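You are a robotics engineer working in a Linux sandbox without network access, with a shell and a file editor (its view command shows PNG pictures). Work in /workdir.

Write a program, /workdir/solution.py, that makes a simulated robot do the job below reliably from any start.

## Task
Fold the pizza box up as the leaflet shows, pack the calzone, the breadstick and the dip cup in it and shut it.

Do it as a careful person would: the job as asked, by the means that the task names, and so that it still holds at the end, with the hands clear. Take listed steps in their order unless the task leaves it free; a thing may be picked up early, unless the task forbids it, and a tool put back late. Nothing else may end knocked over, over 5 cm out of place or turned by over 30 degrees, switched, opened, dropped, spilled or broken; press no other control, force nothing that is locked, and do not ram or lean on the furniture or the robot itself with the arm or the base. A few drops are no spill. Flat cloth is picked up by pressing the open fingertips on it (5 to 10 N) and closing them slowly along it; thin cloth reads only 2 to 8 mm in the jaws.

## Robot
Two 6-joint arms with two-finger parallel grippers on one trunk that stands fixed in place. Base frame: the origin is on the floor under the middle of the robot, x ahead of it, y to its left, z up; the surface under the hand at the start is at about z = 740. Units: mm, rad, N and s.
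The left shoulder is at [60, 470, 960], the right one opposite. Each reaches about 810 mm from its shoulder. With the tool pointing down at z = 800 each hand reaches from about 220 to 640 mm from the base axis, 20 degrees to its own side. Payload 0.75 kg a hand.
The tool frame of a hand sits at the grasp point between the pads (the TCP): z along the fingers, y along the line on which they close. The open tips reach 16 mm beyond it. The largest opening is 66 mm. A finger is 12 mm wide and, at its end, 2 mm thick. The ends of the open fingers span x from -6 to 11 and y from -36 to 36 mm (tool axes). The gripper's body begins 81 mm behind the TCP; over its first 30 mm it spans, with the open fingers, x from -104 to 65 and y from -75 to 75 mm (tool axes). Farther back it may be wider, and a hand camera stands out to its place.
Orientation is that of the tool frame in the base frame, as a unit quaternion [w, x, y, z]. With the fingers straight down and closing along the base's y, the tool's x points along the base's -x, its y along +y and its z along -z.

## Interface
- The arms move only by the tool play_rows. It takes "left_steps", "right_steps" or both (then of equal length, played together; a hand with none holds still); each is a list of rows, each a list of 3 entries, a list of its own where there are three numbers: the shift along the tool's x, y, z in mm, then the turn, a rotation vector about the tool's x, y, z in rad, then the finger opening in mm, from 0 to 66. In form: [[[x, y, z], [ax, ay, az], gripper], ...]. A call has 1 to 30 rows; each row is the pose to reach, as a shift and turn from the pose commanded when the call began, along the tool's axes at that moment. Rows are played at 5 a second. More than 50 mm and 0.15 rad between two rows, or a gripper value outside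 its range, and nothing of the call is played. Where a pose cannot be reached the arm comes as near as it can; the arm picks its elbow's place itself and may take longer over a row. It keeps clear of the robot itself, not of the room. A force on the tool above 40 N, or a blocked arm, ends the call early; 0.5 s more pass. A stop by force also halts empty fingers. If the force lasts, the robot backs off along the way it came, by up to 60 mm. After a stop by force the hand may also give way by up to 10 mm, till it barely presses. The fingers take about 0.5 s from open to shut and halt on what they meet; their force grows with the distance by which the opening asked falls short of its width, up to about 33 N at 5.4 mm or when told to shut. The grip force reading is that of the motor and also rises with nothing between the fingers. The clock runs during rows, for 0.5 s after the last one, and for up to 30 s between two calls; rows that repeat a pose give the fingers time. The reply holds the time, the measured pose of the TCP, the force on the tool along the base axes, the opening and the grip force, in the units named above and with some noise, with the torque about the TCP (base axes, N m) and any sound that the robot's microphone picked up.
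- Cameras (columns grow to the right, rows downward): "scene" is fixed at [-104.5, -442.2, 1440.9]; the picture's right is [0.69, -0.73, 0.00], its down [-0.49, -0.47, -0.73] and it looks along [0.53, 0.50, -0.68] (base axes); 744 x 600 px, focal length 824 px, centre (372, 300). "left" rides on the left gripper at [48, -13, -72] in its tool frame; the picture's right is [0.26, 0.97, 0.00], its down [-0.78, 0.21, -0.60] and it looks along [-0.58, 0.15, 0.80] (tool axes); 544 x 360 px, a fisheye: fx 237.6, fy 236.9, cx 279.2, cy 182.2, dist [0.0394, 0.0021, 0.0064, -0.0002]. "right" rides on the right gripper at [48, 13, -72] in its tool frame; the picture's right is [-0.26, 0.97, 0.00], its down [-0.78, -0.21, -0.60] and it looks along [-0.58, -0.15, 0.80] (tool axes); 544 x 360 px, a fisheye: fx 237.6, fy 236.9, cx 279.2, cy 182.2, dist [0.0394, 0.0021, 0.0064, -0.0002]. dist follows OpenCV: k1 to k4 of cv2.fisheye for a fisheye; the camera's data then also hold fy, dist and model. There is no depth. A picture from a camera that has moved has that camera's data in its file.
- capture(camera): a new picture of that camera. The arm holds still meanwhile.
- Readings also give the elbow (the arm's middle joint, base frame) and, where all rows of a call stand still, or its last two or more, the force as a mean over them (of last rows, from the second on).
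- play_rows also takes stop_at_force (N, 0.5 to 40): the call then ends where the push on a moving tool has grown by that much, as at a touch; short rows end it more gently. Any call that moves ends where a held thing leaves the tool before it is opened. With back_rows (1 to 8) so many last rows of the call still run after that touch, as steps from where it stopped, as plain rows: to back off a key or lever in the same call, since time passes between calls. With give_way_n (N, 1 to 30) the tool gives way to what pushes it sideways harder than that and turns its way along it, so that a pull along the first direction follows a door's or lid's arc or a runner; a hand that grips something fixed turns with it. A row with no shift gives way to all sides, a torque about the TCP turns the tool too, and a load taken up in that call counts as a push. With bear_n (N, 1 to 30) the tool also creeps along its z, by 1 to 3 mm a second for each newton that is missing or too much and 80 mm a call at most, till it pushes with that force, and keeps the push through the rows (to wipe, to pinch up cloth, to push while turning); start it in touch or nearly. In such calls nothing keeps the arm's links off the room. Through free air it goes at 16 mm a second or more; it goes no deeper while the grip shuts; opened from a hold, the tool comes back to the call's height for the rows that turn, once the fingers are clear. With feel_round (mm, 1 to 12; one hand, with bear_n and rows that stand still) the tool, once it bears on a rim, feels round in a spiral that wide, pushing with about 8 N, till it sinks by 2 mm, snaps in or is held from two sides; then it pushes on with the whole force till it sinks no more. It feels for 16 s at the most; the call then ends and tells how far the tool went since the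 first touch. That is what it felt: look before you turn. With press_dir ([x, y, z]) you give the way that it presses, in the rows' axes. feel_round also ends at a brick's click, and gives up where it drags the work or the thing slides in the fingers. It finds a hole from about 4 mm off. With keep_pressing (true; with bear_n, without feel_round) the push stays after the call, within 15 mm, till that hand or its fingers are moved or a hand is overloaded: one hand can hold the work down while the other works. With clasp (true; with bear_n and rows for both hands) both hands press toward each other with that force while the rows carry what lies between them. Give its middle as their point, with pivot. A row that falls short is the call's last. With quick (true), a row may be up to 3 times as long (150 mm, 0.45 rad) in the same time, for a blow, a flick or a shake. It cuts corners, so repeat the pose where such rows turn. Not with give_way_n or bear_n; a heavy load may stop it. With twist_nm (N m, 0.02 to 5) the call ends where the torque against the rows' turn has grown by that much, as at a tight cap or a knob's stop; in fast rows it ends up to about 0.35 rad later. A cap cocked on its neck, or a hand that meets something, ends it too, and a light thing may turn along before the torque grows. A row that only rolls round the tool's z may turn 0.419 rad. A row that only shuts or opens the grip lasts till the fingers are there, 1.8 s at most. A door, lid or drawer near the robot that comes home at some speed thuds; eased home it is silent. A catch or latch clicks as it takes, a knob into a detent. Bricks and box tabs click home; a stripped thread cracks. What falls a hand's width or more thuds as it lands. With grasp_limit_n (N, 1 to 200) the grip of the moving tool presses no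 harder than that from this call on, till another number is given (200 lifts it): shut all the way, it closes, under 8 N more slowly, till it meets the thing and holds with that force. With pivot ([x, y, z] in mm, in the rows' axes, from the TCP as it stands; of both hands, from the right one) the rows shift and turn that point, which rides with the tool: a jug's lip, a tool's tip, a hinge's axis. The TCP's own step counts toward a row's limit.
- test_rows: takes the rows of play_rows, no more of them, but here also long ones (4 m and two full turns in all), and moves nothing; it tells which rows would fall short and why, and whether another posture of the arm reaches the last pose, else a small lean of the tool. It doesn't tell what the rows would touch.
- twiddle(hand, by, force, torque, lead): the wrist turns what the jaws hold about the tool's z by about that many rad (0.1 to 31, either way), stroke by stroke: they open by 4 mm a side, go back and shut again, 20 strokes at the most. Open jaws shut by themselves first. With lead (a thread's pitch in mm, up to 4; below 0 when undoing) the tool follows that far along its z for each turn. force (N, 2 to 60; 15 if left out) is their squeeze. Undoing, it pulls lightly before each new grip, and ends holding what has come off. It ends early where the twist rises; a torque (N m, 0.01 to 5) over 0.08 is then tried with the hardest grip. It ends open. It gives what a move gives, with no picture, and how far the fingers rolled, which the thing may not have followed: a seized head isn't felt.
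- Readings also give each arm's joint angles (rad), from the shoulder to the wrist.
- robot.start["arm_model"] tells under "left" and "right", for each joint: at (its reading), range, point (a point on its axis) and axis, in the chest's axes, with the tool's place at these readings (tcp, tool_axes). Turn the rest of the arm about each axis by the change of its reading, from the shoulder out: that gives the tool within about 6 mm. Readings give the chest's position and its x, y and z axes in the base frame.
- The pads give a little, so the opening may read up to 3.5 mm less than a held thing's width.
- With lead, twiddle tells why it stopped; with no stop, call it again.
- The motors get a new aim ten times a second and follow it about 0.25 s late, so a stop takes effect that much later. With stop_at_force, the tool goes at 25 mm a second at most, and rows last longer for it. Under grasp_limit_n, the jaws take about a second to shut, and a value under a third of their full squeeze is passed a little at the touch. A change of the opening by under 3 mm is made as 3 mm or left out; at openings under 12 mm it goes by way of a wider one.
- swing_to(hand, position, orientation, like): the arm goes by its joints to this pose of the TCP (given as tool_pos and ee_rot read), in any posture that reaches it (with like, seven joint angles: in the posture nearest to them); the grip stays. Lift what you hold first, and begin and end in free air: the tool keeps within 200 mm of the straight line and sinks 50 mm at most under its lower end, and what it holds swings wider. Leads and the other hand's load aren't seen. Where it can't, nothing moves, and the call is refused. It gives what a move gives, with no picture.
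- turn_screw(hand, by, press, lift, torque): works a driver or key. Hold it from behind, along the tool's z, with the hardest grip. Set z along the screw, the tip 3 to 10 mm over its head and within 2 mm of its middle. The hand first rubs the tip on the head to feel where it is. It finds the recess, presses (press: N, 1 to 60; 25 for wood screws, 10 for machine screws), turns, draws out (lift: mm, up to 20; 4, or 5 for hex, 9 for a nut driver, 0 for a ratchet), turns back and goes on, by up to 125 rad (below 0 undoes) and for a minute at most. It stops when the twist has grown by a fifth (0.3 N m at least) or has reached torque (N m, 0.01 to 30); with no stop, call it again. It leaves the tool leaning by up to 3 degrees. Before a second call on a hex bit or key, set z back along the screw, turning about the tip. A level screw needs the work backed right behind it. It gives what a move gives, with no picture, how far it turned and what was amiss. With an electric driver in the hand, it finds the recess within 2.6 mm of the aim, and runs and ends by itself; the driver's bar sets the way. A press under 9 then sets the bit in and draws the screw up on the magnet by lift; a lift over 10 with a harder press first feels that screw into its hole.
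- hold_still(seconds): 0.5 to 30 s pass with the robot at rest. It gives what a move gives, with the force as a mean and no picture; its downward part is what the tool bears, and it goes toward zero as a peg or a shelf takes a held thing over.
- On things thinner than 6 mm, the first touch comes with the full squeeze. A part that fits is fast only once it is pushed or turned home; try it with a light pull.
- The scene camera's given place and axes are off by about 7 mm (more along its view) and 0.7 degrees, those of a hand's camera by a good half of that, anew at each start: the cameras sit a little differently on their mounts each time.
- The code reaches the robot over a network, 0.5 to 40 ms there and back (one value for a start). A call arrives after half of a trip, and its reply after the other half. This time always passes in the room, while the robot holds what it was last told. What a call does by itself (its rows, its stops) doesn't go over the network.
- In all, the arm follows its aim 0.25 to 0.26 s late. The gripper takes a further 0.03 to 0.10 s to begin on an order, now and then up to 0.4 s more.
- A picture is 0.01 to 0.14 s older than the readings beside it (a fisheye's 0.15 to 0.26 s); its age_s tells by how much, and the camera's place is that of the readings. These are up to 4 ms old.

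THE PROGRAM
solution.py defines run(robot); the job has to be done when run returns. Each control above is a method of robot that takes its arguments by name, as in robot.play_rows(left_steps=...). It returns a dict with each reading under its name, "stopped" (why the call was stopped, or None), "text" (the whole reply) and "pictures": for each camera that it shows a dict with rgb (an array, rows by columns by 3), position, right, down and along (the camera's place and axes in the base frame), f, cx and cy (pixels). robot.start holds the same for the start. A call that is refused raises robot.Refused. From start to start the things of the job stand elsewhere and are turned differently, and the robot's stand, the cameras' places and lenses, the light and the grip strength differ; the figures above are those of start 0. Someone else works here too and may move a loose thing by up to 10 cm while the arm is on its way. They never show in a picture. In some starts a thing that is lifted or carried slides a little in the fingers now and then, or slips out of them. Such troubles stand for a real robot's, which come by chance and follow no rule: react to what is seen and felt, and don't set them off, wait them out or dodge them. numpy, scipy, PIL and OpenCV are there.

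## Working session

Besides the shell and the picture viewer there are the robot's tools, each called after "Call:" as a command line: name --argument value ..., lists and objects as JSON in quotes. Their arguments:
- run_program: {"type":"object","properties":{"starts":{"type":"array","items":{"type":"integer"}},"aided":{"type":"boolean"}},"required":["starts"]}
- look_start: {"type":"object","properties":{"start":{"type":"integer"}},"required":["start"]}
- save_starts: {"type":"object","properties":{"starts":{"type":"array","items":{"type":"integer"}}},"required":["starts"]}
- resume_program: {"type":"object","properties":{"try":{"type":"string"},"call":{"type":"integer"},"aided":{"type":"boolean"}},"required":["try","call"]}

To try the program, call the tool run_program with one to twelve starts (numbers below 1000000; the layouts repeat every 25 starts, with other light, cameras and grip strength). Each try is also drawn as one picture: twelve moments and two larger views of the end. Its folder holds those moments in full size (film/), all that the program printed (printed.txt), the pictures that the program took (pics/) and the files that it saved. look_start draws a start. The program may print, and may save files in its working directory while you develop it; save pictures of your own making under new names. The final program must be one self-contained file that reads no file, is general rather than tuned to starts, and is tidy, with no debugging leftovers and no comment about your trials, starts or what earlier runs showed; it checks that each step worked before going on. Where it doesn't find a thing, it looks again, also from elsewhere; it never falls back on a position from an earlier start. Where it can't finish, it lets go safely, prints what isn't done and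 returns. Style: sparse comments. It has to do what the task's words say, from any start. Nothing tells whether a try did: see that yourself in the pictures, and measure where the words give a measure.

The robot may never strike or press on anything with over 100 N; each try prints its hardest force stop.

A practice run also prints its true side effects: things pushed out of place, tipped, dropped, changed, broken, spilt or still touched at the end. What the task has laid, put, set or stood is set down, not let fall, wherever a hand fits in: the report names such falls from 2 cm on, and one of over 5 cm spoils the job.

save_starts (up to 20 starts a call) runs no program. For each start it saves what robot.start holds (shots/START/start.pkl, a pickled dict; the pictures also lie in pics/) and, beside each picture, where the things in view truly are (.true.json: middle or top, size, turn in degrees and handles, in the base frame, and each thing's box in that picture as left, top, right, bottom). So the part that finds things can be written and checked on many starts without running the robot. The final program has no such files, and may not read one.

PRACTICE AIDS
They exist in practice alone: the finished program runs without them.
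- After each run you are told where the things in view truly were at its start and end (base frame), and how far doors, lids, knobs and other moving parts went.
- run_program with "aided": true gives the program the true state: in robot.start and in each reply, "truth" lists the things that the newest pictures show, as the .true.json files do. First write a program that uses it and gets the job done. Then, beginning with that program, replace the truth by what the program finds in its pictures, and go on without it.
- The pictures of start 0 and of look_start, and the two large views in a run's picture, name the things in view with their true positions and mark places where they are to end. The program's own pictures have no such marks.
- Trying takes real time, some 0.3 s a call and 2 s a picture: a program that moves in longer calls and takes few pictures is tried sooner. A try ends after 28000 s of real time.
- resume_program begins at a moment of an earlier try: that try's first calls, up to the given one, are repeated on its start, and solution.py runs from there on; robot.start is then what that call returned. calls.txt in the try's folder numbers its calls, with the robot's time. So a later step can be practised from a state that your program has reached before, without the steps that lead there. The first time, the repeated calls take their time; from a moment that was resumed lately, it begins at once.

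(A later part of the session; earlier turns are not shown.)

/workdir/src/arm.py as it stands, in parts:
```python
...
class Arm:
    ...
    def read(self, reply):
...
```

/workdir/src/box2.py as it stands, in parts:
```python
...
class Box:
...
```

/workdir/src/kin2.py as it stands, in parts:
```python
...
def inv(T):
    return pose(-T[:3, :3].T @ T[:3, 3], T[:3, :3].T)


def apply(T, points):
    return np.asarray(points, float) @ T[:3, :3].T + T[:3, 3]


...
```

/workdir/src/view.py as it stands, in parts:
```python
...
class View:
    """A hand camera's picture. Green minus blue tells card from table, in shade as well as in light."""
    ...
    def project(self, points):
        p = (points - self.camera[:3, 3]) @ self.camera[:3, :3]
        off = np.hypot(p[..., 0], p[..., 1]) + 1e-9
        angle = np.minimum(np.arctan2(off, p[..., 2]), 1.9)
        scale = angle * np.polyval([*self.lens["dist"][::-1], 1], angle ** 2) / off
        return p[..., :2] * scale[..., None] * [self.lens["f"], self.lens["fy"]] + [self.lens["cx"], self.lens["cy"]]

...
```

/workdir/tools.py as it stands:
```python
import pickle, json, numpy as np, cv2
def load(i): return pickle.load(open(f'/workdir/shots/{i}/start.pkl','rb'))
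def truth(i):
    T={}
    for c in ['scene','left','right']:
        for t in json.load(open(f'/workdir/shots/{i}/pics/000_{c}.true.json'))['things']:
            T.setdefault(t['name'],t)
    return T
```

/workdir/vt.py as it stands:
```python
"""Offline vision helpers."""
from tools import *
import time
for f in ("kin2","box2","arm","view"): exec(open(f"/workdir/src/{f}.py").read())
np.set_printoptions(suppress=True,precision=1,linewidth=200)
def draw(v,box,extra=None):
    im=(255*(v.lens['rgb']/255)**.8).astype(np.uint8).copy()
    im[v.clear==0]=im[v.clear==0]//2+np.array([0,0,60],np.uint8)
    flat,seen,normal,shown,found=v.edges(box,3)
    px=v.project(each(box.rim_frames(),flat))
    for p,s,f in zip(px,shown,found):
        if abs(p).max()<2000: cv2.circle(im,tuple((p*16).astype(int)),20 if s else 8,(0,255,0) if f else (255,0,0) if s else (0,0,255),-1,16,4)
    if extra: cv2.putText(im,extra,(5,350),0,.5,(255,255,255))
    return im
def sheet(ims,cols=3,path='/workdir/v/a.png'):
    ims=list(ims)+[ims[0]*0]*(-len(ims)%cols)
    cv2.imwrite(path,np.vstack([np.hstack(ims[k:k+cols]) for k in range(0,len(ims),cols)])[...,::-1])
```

Call:
run_program --starts '[0,10,15,22]' --aided true

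```text
start 0: the program ran to its end; ended at 103 s after 36 calls; force stops 0; side effects: none; picture: runs/070_start0/film.png
truly, at the start (base frame, mm): pizza box middle [416.0, 110.0, 741.0], turned 11.0 degrees; calzone middle [398.0, -261.0, 761.0], turned -55.0 degrees; pizza box inside top [416.0, 111.0, 743.0], turned 11.0 degrees; breadstick middle [474.0, -222.0, 760.0], turned -68.0 degrees; dip cup middle [545.0, -185.0, 762.0], turned -52.0 degrees; pizza box left side middle [306.0, 88.0, 741.0], turned to 0.0 degrees (shut 90.0, open 0.0); pizza box left front ear middle [329.0, -27.0, 741.0], turned to -0.0 degrees (shut 90.0, open 0.0); pizza box front wall middle [439.0, -5.0, 741.0], turned to -0.0 degrees (shut 90.0, open 0.0); pizza box wall top middle [445.0, -34.0, 741.0], turned to -0.0 degrees (shut 90.0, open 0.0); serving board middle [474.0, -222.0, 745.0], turned -62.0 degrees; pizza box left back ear middle [284.0, 202.0, 741.0], turned to 0.0 degrees (shut 90.0, open 0.0); pizza box inner wall middle [450.0, -62.0, 741.0], turned to 0.0 degrees (shut 90.0, open 0.0); pizza box back wall middle [394.0, 225.0, 741.0], turned to -0.0 degrees (shut 90.0, open 0.0); pizza box right side middle [526.0, 132.0, 741.0], turned to 0.0 degrees (shut 90.0, open 0.0); pizza box right front ear middle [549.0, 16.0, 741.0], turned to -0.0 degrees (shut 90.0, open 0.0); pizza box right back ear middle [503.0, 246.0, 741.0], turned to 0.0 degrees (shut 90.0, open 0.0)
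truly, at the end (base frame, mm): pizza box middle [416.0, 110.0, 741.0], turned 11.0 degrees; calzone middle [398.0, -261.0, 761.0], turned -55.0 degrees; pizza box inside top [416.0, 111.0, 743.0], turned 11.0 degrees; pizza box left front ear middle [329.0, -27.0, 741.0], turned to -0.0 degrees (shut 90.0, open 0.0); pizza box left side middle [306.0, 88.0, 741.0], turned to 0.0 degrees (shut 90.0, open 0.0); pizza box front wall middle [439.0, -5.0, 741.0], turned to -0.0 degrees (shut 90.0, open 0.0); pizza box wall top middle [445.0, -34.0, 741.0], turned to -0.0 degrees (shut 90.0, open 0.0); pizza box inner wall middle [450.0, -62.0, 741.0], turned to 0.0 degrees (shut 90.0, open 0.0); pizza box lid flap middle [351.0, 440.0, 741.0], turned to 0.0 degrees (shut 90.0, open 0.0); pizza box left back ear middle [284.0, 202.0, 741.0], turned to 0.0 degrees (shut 90.0, open 0.0); pizza box lid middle [372.0, 335.0, 741.0], turned to 0.0 degrees (shut 90.0, open 0.0); pizza box left lid wing middle [271.0, 318.0, 741.0], turned to 0.0 degrees (shut 90.0, open 0.0); pizza box right front ear middle [549.0, 16.0, 741.0], turned to -0.0 degrees (shut 90.0, open 0.0); pizza box right lid wing middle [471.0, 358.0, 741.0], turned to 0.0 degrees (shut 90.0, open 0.0); pizza box back wall middle [394.0, 225.0, 741.0], turned to -0.0 degrees (shut 90.0, open 0.0); pizza box right side middle [526.0, 132.0, 741.0], turned to 0.0 degrees (shut 90.0, open 0.0)
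truly, parts that move: pizza box left side turns from 90 (shut) to 0 (open) degrees: 0 at the start, 0 to 0 on the way, 0 at the end; pizza box left front ear turns from 90 (shut) to 0 (open) degrees: -0 at the start, -0 to -0 on the way, -0 at the end; pizza box front wall turns from 90 (shut) to 0 (open) degrees: -0 at the start, -0 to -0 on the way, -0 at the end; pizza box wall top turns from 90 (shut) to 0 (open) degrees: -0 at the start, -0 to -0 on the way, -0 at the end; pizza box left back ear turns from 90 (shut) to 0 (open) degrees: 0 at the start, 0 to 0 on the way, 0 at the end; pizza box inner wall turns from 90 (shut) to 0 (open) degrees: 0 at the start, 0 to 0 on the way, 0 at the end; pizza box back wall turns from 90 (shut) to 0 (open) degrees: -0 at the start, -0 to -0 on the way, -0 at the end; pizza box right side turns from 90 (shut) to 0 (open) degrees: 0 at the start, 0 to 0 on the way, 0 at the end
cal 14 misfit 2.2 d=[-0.6, 2.1] 0.8  edge 224.0
68.29168272018433

start 10: the program crashed; ended at 35 s after 19 calls; force stops 0; side effects: none; picture: runs/070_start10/film.png
truly, at the start (base frame, mm): pizza box middle [375.0, 163.0, 741.0], turned 44.0 degrees; calzone middle [547.0, -125.0, 761.0], turned 120.0 degrees; pizza box inside top [374.0, 164.0, 743.0], turned 44.0 degrees; breadstick middle [469.0, -158.0, 760.0], turned 107.0 degrees; dip cup middle [395.0, -189.0, 762.0], turned 123.0 degrees; pizza box right side middle [456.0, 241.0, 741.0], turned to -0.0 degrees (shut 90.0, open 0.0); pizza box back wall middle [293.0, 247.0, 741.0], turned to -0.0 degrees (shut 90.0, open 0.0); pizza box left side middle [295.0, 84.0, 741.0], turned to 0.0 degrees (shut 90.0, open 0.0); pizza box front wall middle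 [457.0, 79.0, 741.0], turned to -0.0 degrees (shut 90.0, open 0.0); pizza box right back ear middle [374.0, 324.0, 741.0], turned to 0.0 degrees (shut 90.0, open 0.0); pizza box wall top middle [477.0, 58.0, 741.0], turned to -0.0 degrees (shut 90.0, open 0.0); pizza box left back ear middle [213.0, 168.0, 741.0], turned to 0.0 degrees (shut 90.0, open 0.0); pizza box right front ear middle [537.0, 157.0, 741.0], turned to -0.0 degrees (shut 90.0, open 0.0); pizza box left front ear middle [377.0, 0.0, 741.0], turned to -0.0 degrees (shut 90.0, open 0.0); pizza box inner wall middle [497.0, 37.0, 741.0], turned to 0.0 degrees (shut 90.0, open 0.0); pizza box lid middle [215.0, 327.0, 741.0], turned to -0.0 degrees (shut 90.0, open 0.0)
truly, at the end (base frame, mm): pizza box middle [375.0, 163.0, 741.0], turned 44.0 degrees; calzone middle [547.0, -125.0, 761.0], turned 120.0 degrees; pizza box inside top [374.0, 164.0, 743.0], turned 44.0 degrees; breadstick middle [469.0, -158.0, 760.0], turned 107.0 degrees; dip cup middle [395.0, -189.0, 762.0], turned 123.0 degrees; pizza box lid flap middle [140.0, 404.0, 741.0], turned to -0.0 degrees (shut 90.0, open 0.0); scrap tray middle [320.0, 710.0, 751.0], turned -90.0 degrees; pizza box right lid wing middle [286.0, 400.0, 741.0], turned to 0.0 degrees (shut 90.0, open 0.0); pizza box lid middle [215.0, 327.0, 741.0], turned to -0.0 degrees (shut 90.0, open 0.0); pizza box left lid wing middle [140.0, 258.0, 741.0], turned to 0.0 degrees (shut 90.0, open 0.0); serving board middle [469.0, -158.0, 745.0], turned 113.0 degrees; pizza box right back ear middle [374.0, 324.0, 741.0], turned to 0.0 degrees (shut 90.0, open 0.0); pizza box back wall middle [293.0, 247.0, 741.0], turned to -0.0 degrees (shut 90.0, open 0.0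)
truly, parts that move: pizza box right side turns from 90 (shut) to 0 (open) degrees: -0 at the start, -0 to -0 on the way, -0 at the end; pizza box back wall turns from 90 (shut) to 0 (open) degrees: -0 at the start, -0 to -0 on the way, -0 at the end; pizza box left side turns from 90 (shut) to 0 (open) degrees: 0 at the start, 0 to 0 on the way, 0 at the end; pizza box front wall turns from 90 (shut) to 0 (open) degrees: -0 at the start, -0 to -0 on the way, -0 at the end; pizza box right back ear turns from 90 (shut) to 0 (open) degrees: 0 at the start, 0 to 0 on the way, 0 at the end; pizza box wall top turns from 90 (shut) to 0 (open) degrees: -0 at the start, -0 to -0 on the way, -0 at the end; pizza box left back ear turns from 90 (shut) to 0 (open) degrees: 0 at the start, 0 to 0 on the way, 0 at the end; pizza box right front ear turns from 90 (shut) to 0 (open) degrees: -0 at the start, -0 to -0 on the way, -0 at the end
Traceback (most recent call last):
  File "solution.py", line 941, in run
    g.calibrate()
    ~~~~~~~~~~~^^
  File "solution.py", line 931, in calibrate
    super().calibrate()
    ~~~~~~~~~~~~~~~~~^^
  File "solution.py", line 802, in calibrate
    view = self.view(arm, points, above + [dx, dy, TABLE + height], roll)
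  File "solution.py", line 747, in view
    self.travel(arm, step)
    ~~~~~~~~~~~^^^^^^^^^^^
  File "solution.py", line 568, in travel
    raise Stuck(f"the {arm.name} arm is held up on its way")
<run_path>.Stuck: the left arm is held up on its way

start 15: the program crashed; ended at 41 s after 19 calls; force stops 0; side effects: none; picture: runs/070_start15/film.png
truly, at the start (base frame, mm): pizza box middle [442.0, 237.0, 741.0], turned 43.0 degrees; calzone middle [391.0, -105.0, 761.0], turned -103.0 degrees; pizza box inside top [441.0, 239.0, 743.0], turned 43.0 degrees; breadstick middle [471.0, -133.0, 760.0], turned -116.0 degrees; dip cup middle [546.0, -160.0, 762.0], turned -100.0 degrees; serving board middle [471.0, -133.0, 745.0], turned -110.0 degrees; pizza box left front ear middle [441.0, 75.0, 741.0], turned to -0.0 degrees (shut 90.0, open 0.0); pizza box left side middle [360.0, 160.0, 741.0], turned to 0.0 degrees (shut 90.0, open 0.0); pizza box left back ear middle [280.0, 245.0, 741.0], turned to 0.0 degrees (shut 90.0, open 0.0); pizza box back wall middle [361.0, 322.0, 741.0], turned to -0.0 degrees (shut 90.0, open 0.0); pizza box left lid wing middle [208.0, 336.0, 741.0], turned to 0.0 degrees (shut 90.0, open 0.0); pizza box front wall middle [523.0, 152.0, 741.0], turned to -0.0 degrees (shut 90.0, open 0.0); pizza box inner wall middle [562.0, 111.0, 741.0], turned to 0.0 degrees (shut 90.0, open 0.0); pizza box wall top middle [542.0, 131.0, 741.0], turned to -0.0 degrees (shut 90.0, open 0.0); pizza box lid middle [284.0, 404.0, 741.0], turned to 0.0 degrees (shut 90.0, open 0.0); pizza box right side middle [523.0, 314.0, 741.0], turned to 0.0 degrees (shut 90.0, open 0.0)
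truly, at the end (base frame, mm): pizza box middle [442.0, 237.0, 741.0], turned 43.0 degrees; calzone middle [391.0, -105.0, 761.0], turned -103.0 degrees; pizza box inside top [441.0, 239.0, 743.0], turned 43.0 degrees; breadstick middle [471.0, -133.0, 760.0], turned -116.0 degrees; dip cup middle [546.0, -160.0, 762.0], turned -100.0 degrees; pizza box lid flap middle [210.0, 482.0, 741.0], turned to 0.0 degrees (shut 90.0, open 0.0); pizza box lid middle [284.0, 404.0, 741.0], turned to 0.0 degrees (shut 90.0, open 0.0); pizza box left lid wing middle [208.0, 336.0, 741.0], turned to 0.0 degrees (shut 90.0, open 0.0); pizza box right lid wing middle [356.0, 476.0, 741.0], turned to 0.0 degrees (shut 90.0, open 0.0); pizza box back wall middle [361.0, 322.0, 741.0], turned to -0.0 degrees (shut 90.0, open 0.0); pizza box left back ear middle [280.0, 245.0, 741.0], turned to 0.0 degrees (shut 90.0, open 0.0); pizza box right back ear middle [443.0, 399.0, 741.0], turned to 0.0 degrees (shut 90.0, open 0.0); pizza box left side middle [360.0, 160.0, 741.0], turned to 0.0 degrees (shut 90.0, open 0.0); pizza box right side middle [523.0, 314.0, 741.0], turned to 0.0 degrees (shut 90.0, open 0.0); serving board middle [471.0, -133.0, 745.0], turned -110.0 degrees
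truly, parts that move: pizza box left front ear turns from 90 (shut) to 0 (open) degrees: -0 at the start, -0 to -0 on the way, -0 at the end; pizza box left side turns from 90 (shut) to 0 (open) degrees: 0 at the start, 0 to 0 on the way, 0 at the end; pizza box left back ear turns from 90 (shut) to 0 (open) degrees: 0 at the start, 0 to 0 on the way, 0 at the end; pizza box back wall turns from 90 (shut) to 0 (open) degrees: -0 at the start, -0 to -0 on the way, -0 at the end; pizza box left lid wing turns from 90 (shut) to 0 (open) degrees: 0 at the start, 0 to 0 on the way, 0 at the end; pizza box front wall turns from 90 (shut) to 0 (open) degrees: -0 at the start, -0 to -0 on the way, -0 at the end; pizza box inner wall turns from 90 (shut) to 0 (open) degrees: 0 at the start, 0 to 0 on the way, 0 at the end; pizza box wall top turns from 90 (shut) to 0 (open) degrees: -0 at the start, -0 to -0 on the way, -0 at the end
Traceback (most recent call last):
  File "solution.py", line 941, in run
    g.calibrate()
    ~~~~~~~~~~~^^
  File "solution.py", line 931, in calibrate
    super().calibrate()
    ~~~~~~~~~~~~~~~~~^^
  File "solution.py", line 802, in calibrate
    view = self.view(arm, points, above + [dx, dy, TABLE + height], roll)
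  File "solution.py", line 747, in view
    self.travel(arm, step)
    ~~~~~~~~~~~^^^^^^^^^^^
  File "solution.py", line 568, in travel
    raise Stuck(f"the {arm.name} arm is held up on its way")
<run_path>.Stuck: the left arm is held up on its way

start 22: the program ran to its end; ended at 103 s after 35 calls; force stops 0; side effects: none; picture: runs/070_start22/film.png
truly, at the start (base frame, mm): pizza box middle [489.0, 179.0, 741.0], turned 12.0 degrees; calzone middle [532.0, -199.0, 761.0], turned -77.0 degrees; pizza box inside top [488.0, 181.0, 743.0], turned 12.0 degrees; breadstick middle [616.0, -189.0, 760.0], turned -90.0 degrees; dip cup middle [695.0, -181.0, 762.0], turned -74.0 degrees; serving board middle [616.0, -189.0, 745.0], turned -84.0 degrees; pizza box left side middle [379.0, 156.0, 741.0], turned to 0.0 degrees (shut 90.0, open 0.0); pizza box left back ear middle [355.0, 270.0, 741.0], turned to 0.0 degrees (shut 90.0, open 0.0); pizza box left front ear middle [403.0, 41.0, 741.0], turned to -0.0 degrees (shut 90.0, open 0.0); pizza box inner wall middle [524.0, 8.0, 741.0], turned to 0.0 degrees (shut 90.0, open 0.0); pizza box back wall middle [465.0, 294.0, 741.0], turned to -0.0 degrees (shut 90.0, open 0.0); pizza box wall top middle [518.0, 36.0, 741.0], turned to -0.0 degrees (shut 90.0, open 0.0); pizza box front wall middle [513.0, 64.0, 741.0], turned to -0.0 degrees (shut 90.0, open 0.0); pizza box left lid wing middle [341.0, 386.0, 741.0], turned to 0.0 degrees (shut 90.0, open 0.0); pizza box lid middle [442.0, 403.0, 741.0], turned to 0.0 degrees (shut 90.0, open 0.0); pizza box right side middle [598.0, 202.0, 741.0], turned to 0.0 degrees (shut 90.0, open 0.0)
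truly, at the end (base frame, mm): pizza box middle [489.0, 179.0, 741.0], turned 12.0 degrees; pizza box inside top [488.0, 181.0, 743.0], turned 12.0 degrees; breadstick middle [616.0, -189.0, 760.0], turned -90.0 degrees; dip cup middle [695.0, -181.0, 762.0], turned -74.0 degrees; pizza box left front ear middle [403.0, 41.0, 741.0], turned to -0.0 degrees (shut 90.0, open 0.0); pizza box left side middle [379.0, 156.0, 741.0], turned to 0.0 degrees (shut 90.0, open 0.0); pizza box left lid wing middle [341.0, 386.0, 741.0], turned to 0.0 degrees (shut 90.0, open 0.0); pizza box wall top middle [518.0, 36.0, 741.0], turned to -0.0 degrees (shut 90.0, open 0.0); pizza box inner wall middle [524.0, 8.0, 741.0], turned to 0.0 degrees (shut 90.0, open 0.0); pizza box front wall middle [513.0, 64.0, 741.0], turned to -0.0 degrees (shut 90.0, open 0.0); pizza box lid flap middle [420.0, 509.0, 741.0], turned to 0.0 degrees (shut 90.0, open 0.0); pizza box lid middle [442.0, 403.0, 741.0], turned to 0.0 degrees (shut 90.0, open 0.0); pizza box left back ear middle [355.0, 270.0, 741.0], turned to 0.0 degrees (shut 90.0, open 0.0); pizza box back wall middle [465.0, 294.0, 741.0], turned to -0.0 degrees (shut 90.0, open 0.0); pizza box right lid wing middle [541.0, 428.0, 741.0], turned to 0.0 degrees (shut 90.0, open 0.0); pizza box right front ear middle [622.0, 87.0, 741.0], turned to -0.0 degrees (shut 90.0, open 0.0)
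truly, parts that move: pizza box left side turns from 90 (shut) to 0 (open) degrees: 0 at the start, 0 to 0 on the way, 0 at the end; pizza box left back ear turns from 90 (shut) to 0 (open) degrees: 0 at the start, 0 to 0 on the way, 0 at the end; pizza box left front ear turns from 90 (shut) to 0 (open) degrees: -0 at the start, -0 to -0 on the way, -0 at the end; pizza box inner wall turns from 90 (shut) to 0 (open) degrees: 0 at the start, 0 to 0 on the way, 0 at the end; pizza box back wall turns from 90 (shut) to 0 (open) degrees: -0 at the start, -0 to -0 on the way, -0 at the end; pizza box wall top turns from 90 (shut) to 0 (open) degrees: -0 at the start, -0 to -0 on the way, -0 at the end; pizza box front wall turns from 90 (shut) to 0 (open) degrees: -0 at the start, -0 to -0 on the way, -0 at the end; pizza box left lid wing turns from 90 (shut) to 0 (open) degrees: 0 at the start, 0 to 0 on the way, 0 at the end
cal 14 misfit 3.7 d=[7.0, 3.7] 0.1  edge 336.0
69.35943984985352
```

```bash
cd /workdir && cat runs/070_start10/log.txt | cut -c1-250; cat runs/070_start22/log.txt; tail -4 runs/070_start0/log.txt
```

```text
5 cal l 79 1 misfit 0.2 d=[5.9, 2.7] 2.8 
7 cal l 70 2 misfit 0.9 d=[15.2, 7.7] 1.5 
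9 cal l 76 3 misfit 1.1 d=[14.1, 8.0] 1.6 
  ODD {'left hand out of reach, approached as far as the arm can': "row 12 (row 12: the arm would meet the robot's body; short by 7.0 mm and 0.07 rad)"}
  ODD {'left hand out of reach, approached as far as the arm can': "row 2 (row 2: the arm would meet the robot's body; short by 5.0 mm and 0.035 rad)"}
  ODD {'left hand out of reach, approached as far as the arm can': "row 2 (row 2: the arm would meet the robot's body; short by 8.0 mm and 0.07 rad)"}
5 cal l 135 1 misfit 0.0 d=[2.3, -6.0] -4.7 
7 cal l 80 2 misfit 1.0 d=[6.7, -2.0] -1.5 
9 cal l 118 3 misfit 1.9 d=[3.2, -2.4] -0.5 
12 cal l 104 4 misfit 2.4 d=[2.6, -2.1] -0.3 
14 cal l 95 5 misfit 2.5 d=[4.0, -1.9] -0.3 
16 cal l 83 6 misfit 2.4 d=[4.2, -1.9] -0.2 
18 cal l 61 7 misfit 2.5 d=[4.4, -1.9] -0.3 
21 cal r 139 8 misfit 2.5 d=[7.6, 3.1] 0.4 
23 cal r 113 9 misfit 2.6 d=[6.7, 2.2] 0.2 
26 cal r 113 10 misfit 3.2 d=[7.4, 3.5] 0.3 
28 cal r 126 11 misfit 3.1 d=[7.3, 3.5] 0.2 
30 cal r 168 12 misfit 3.2 d=[7.0, 3.2] 0.2 
32 cal r 162 13 misfit 3.9 d=[6.9, 3.3] 0.1 
35 cal r 108 14 misfit 3.7 d=[7.0, 3.7] 0.1 
left [-1.2, -0.3, 0.1, 1.1, -1.8, 7.2] [1.5, -0.6, -3.8] [-0.5, 0.1, -0.1]
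right [0.1, 0.8, -1.4, 0.1, -2.1, -0.3] [-2.0, 2.3, -5.7] [0.1, 0.2, 0.1]
edge 336.0
36 cal r 103 14 misfit 2.2 d=[-0.6, 2.1] 0.8 
left [-1.3, 0.1, -0.5, 1.7, 3.3, -2.3] [0.0, -4.1, -5.2] [0.0, -0.3, -0.2]
right [1.6, 0.7, -0.9, -2.8, -0.5, -0.7] [-1.9, -3.0, -2.1] [-0.2, 0.2, 0.1]
edge 224.0
```

```bash
cd /workdir && cat >> vt.py <<'E'
def views(run):
    """Logged pictures of a run as View objects (with .log)."""
    i=int(run.split('start')[-1])%25; d=load(i); out=[]
    with open(f'/workdir/runs/{run}/views.pkl','rb') as f:
        while True:
            try: e=pickle.load(f)
            except EOFError: break
            if 'track' in e: out[-1].log['tracks'].append(e['track']); continue
            arms={}
            for h,s in e['arms'].items():
                a=arms[h]=Arm(d,h); a.q,a.raw,a.width,a.offset,a.mount=s['q'],s['raw'],s['width'],s['offset'],s['mount']
            v=View(e['lens']|{'rgb':cv2.imdecode(e['lens']['rgb'],1)},arms[e['hand']],arms['left' if e['hand']=='right' else 'right'])
            v.log=e; v.box=Box(*e['box']); v.true=Box(*e['true']); out.append(v)
    return out
E
cat > a_.py <<'E'
from vt import *
ims=[]
for run in ('070_start0','070_start22'):
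    V=views(run)
    for h in ('left','right'):
        W=[v for v in V if v.arm.name==h]; v=W[-1]
        im=np.max([w.lens['rgb'] for w in W],0)
        for side in (-1,1):
            P=np.array([(x,side*(v.arm.width/2+y),16) for x in (-3.5,8.5) for y in (0,2)])
            px=v.project(apply(v.arm.at,P)); c=px.mean(0).astype(int)
            crop=cv2.resize(im[c[1]-24:c[1]+24,c[0]-24:c[0]+24],None,fx=8,fy=8,interpolation=cv2.INTER_CUBIC)
            for p in px: cv2.circle(crop,tuple(((p-c+24+.5)*8).astype(int)),4,(0,255,0),-1)
            ims.append((255*(crop/255)**.6).astype(np.uint8))
        print(v.arm.width,v.arm.mount[:3],v.arm.eye, apply(inv(v.arm.raw),v.read[:3,3]))
sheet(ims,4)
E
python3 a_.py
```

```text
65.9 [ 0.3 -4.1 -5.3] [ 47.8 -12.4 -72.2] [ 48.6 -13.5 -72.1]
65.9 [-1.7 -3.  -2.2] [ 47.8  12.7 -72.6] [ 48.7  12.7 -72.6]
66.1 [ 1.8 -0.7 -3.8] [ 47.3 -12.4 -72.2] [ 48.9 -13.7 -72.4]
66.1 [-2.   2.7 -5.5] [ 48.1  12.5 -72.9] [ 48.9  12.5 -72.6]
```

View /workdir/v/a.png

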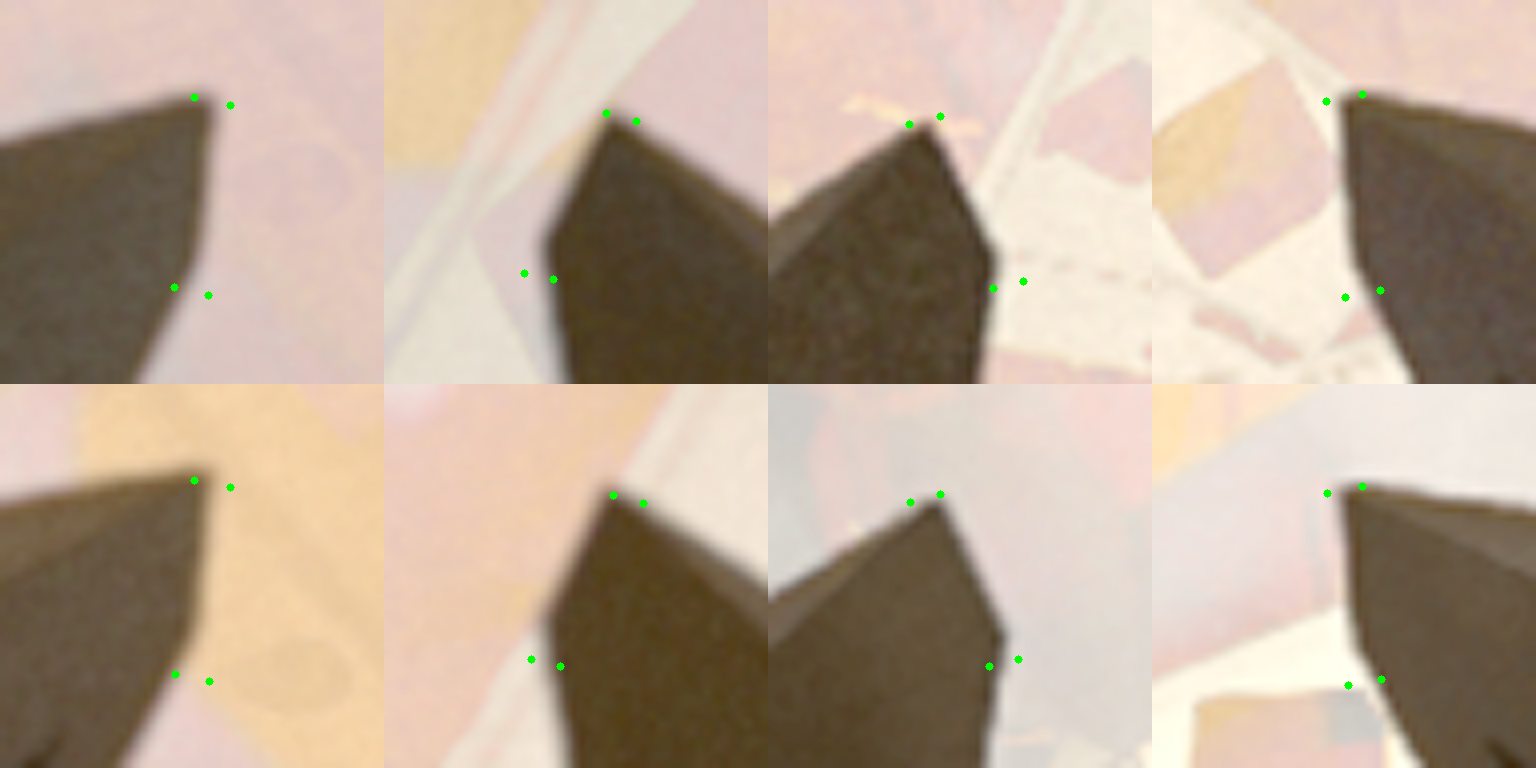

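```bash
cd /workdir && for r in 048 052 058; do echo "## $r"; sed -n '/^def run/,$p' runs/${r}_start0/solution.py; done; grep -h "drag\|rolled\|took\|lifted\|under\|down\|front" runs/058_start0/printed.txt | cut -c1-150; cut -c1-150 runs/060_start0/printed.txt | tail -22; cut -c1-150 runs/069_start0/printed.txt | tail -18
```

```text
## 048
def run(robot):
    g = Folder(robot); L, R = g.left, g.right
    g.look(); g.truth()
    g.walls()
    g.ears()


## 052
def run(robot):
    g = Folder(robot); L, R = g.left, g.right
    g.known = {"near side":85,"far side":84,"near back ear":87,"far back ear":84,"near front ear":-33,"far front ear":-35}
    g.look(); g.truth()
    g.anchor(R); g.rise(R, 30)
    g.turn_ear(L, "near front ear")
    g.turn_ear(L, "far front ear")
    g.let_go(R); g.park(R)
    g.pinch(L, "inner", [(0, 0), (0.1, -10)], (24, 45), V=1)
    g.raise_front(R)


## 058
def run(robot):
    g = Folder(robot); L, R = g.left, g.right
    g.known = {"near side":85,"far side":84,"near back ear":87,"far back ear":84,"near front ear":84,"far front ear":84}
    g.look(); g.truth()
    g.anchor(R); g.anchor(L); g.rise(R, 50)
    for _ in range(2):
        g.drag(pose([385, 100, 740]), {"left": [(0, (0, 200)), (0.2, (0, 240))], "right": [(0, (0, -50)), (0.2, (0, -115))]})
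    g.raise_front(R, V=1)
    g.roll(R, V=1)


drag l e [2. 3. 0.] F [ 4.  8. 11.] w 6.8 0 [390, 109, 742] 0  iw=0 wt=0 fw=-0 bw=-0 l=0 rlw=0 llw=0 lf=0
drag r e [ 3. -1. -0.] F [ 4.  8. 12.] w 7.0 0 [390, 109, 742] 0  
drag l e [0. 1. 0.] F [ 7.  5. 13.] w 7.0 0 [385, 102, 742] -1  
drag r e [ 1. -1. -0.] F [ 8.  8. 11.] w 7.0 0 [385, 102, 742] -1  
took l e [-1.  2. -2.] F [-2.  3.  2.] w 1.9 33 [386, 100, 742] -1  ls=90 bw=0
lifted l e [ 0.  1. -1.] F [ 1. -1. -6.] w 1.9 33 [385, 98, 760] -1 8 fw=0 ls=81 bw=-0
under r e [ 5. -7. -2.] F [-4. -7.  5.] w 0.0 26 [387, 102, 760] 0 9 fw=-0
down r e [ 3. -3. -2.] F [ 6.  3. -8.] w 0.0 26 [385, 98, 743] -2 1 iw=6 wt=7 fw=13 ls=91 bw=0
front (-20, 10, 1) r e [ 0. -0.  1.] F [ 1.  1. -6.] w 0.0 26 [386, 101, 742] -1  iw=1 wt=10 rfe=84 fw=38 lfe=84 ls=86
down r e [ 3. 19. 39.] F [ -8. -11.  31.] w 25.1 3 [388, 103, 741] -1  iw=10 wt=56 rfe=149 fw=104 rs=71 lfe=149 ls=71
down r e [ 3. 26. 45.] F [-10. -12.  34.] w 21.1 7 [388, 103, 741] -1  wt=58 rfe=150 fw=103 rs=72 lfe=150 ls=72
rolled (-15, 0, 1) r e [ 4. -2. -1.] F [ 1.  2. -5.] w 29.7 0 [388, 104, 741] -1  iw=3 wt=42 rfe=97 fw=88 lfe=96
hold l e [ 0.  2. -1.] F [-2.  2. 21.] w 4.1 0 [386, 101, 741] -1  l=-0
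roll r e [ 2. -4. -2.] F [ -8. -10.   6.] w 58.3 0 [387, 101, 741] -1  ls=90 iw=32 wt=88 lfe=89 fw=86 rfe=89 rs=90
meet r e [-3. -1. -4.] F [-6. -9.  3.] w 40.2 2 [387, 101, 741] -1  iw=43 wt=97 lfe=90 fw=88 rfe=90
down r e [-1. -4. -3.] F [1. 4. 8.] w 27.0 6 [387, 101, 741] -1  iw=62 fw=89
squeeze r e [ 6. -9. -2.] F [5. 6. 7.] w 9.2 33 [391, 104, 741] 0  iw=111 wt=69 fw=90
0 0 r e [ 5. -1.  2.] F [12. 17. -8.] w 8.1 32 [390, 103, 741] 0  iw=113 wt=67 rs=89
6 0 r e [ 5. -1.  2.] F [12. 16. -4.] w 8.9 33 [390, 103, 741] 0  iw=114 wt=66
6 6 r e [ 5. -1.  2.] F [  9.  13. -11.] w 9.2 33 [390, 103, 742] 0  
12 6 r e [4. 1. 3.] F [12. 16. -7.] w 12.4 33 [390, 103, 741] 0  wt=62
0 0 r e [ 2. -2.  1.] F [ -8. -14.   4.] w 8.1 32 [389, 102, 741] -1  iw=104 wt=76
0 -15 r e [ 2. -2.  1.] F [-2. -5. 19.] w 8.1 32 [389, 102, 741] -1  wt=77
rolled (0, 8, 1) r e [-0.  1. -2.] F [ 2.  2. -6.] w 30.2 0 [389, 102, 741] -1  iw=101 wt=78
over l e [-2. -2.  1.] F [-6.  5.  3.] w 64.0 0 [400, 94, 742] -1  lbe=90 rbe=90 bw=90 l=21
over l e [-1. -2.  1.] F [-5.  4.  6.] w 64.0 0 [400, 94, 741] -1  l=35
over l e [-1. -1.  1.] F [-5.  3.  6.] w 64.0 1 [400, 94, 741] -1  l=48
over l e [-1.  2.  1.] F [-7.  6.  8.] w 64.3 1 [400, 94, 741] -1  l=59
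tuck r e [-1. -0.  1.] F [-6. -6.  3.] w 0.0 25 [397, 87, 741] -1  fw=89 l=60
tuck r e [ 2. -2.  1.] F [ -6. -10.   4.] w 0.0 26 [398, 86, 741] -1  lf=82 rbe=89 bw=87 l=67
tuck r e [ 6. -5.  0.] F [ -6. -11.   4.] w 0.0 26 [400, 86, 741] 0  lf=105 bw=85 l=69
tuck r e [ 4. -1.  3.] F [ 2. -3.  4.] w 0.0 26 [400, 86, 742] 0  lf=114 l=72
tuck r e [3. 0. 3.] F [ 2. -2.  4.] w 0.0 25 [400, 87, 742] -1  lf=117 bw=86 l=77 rlw=93 llw=89
tuck r e [2. 1. 3.] F [ 1. -3.  3.] w 0.0 26 [399, 88, 741] -1  lf=118 l=81
keep l e [-1. -3.  2.] F [-3.  3. 12.] w 65.1 4 [399, 88, 741] -1  lf=117 l=82
off r e [ 1. -0.  1.] F [ 8.  6. -6.] w 0.0 26 [398, 89, 741] -1  lf=91 bw=87 l=87 rlw=92
down l e [-3. -1. -4.] F [ 1. -1. 12.] w 64.8 2 [398, 90, 741] -1  lf=85 rs=90 rbe=90 bw=88 l=94
home r e [-3. -2. -8.] F [ 1.  2. 11.] w 0.0 26 [398, 90, 741] -1  
L off r e [-3. -2. -8.] F [-1.  0. 10.] w 0.0 25 [398, 90, 741] -1  
R off r e [-0. -1. -0.] F [ 7.  5. -4.] w 0.0 26 [398, 90, 742] -1  
shut r e [-0. -1. -0.] F [ 7.  5. -4.] w 0.0 26 [398, 90, 742] -1  
 r e [-2. -1.  1.] F [ 4.  3. -2.] w 0.0 26 [398, 90, 742] -1  
```

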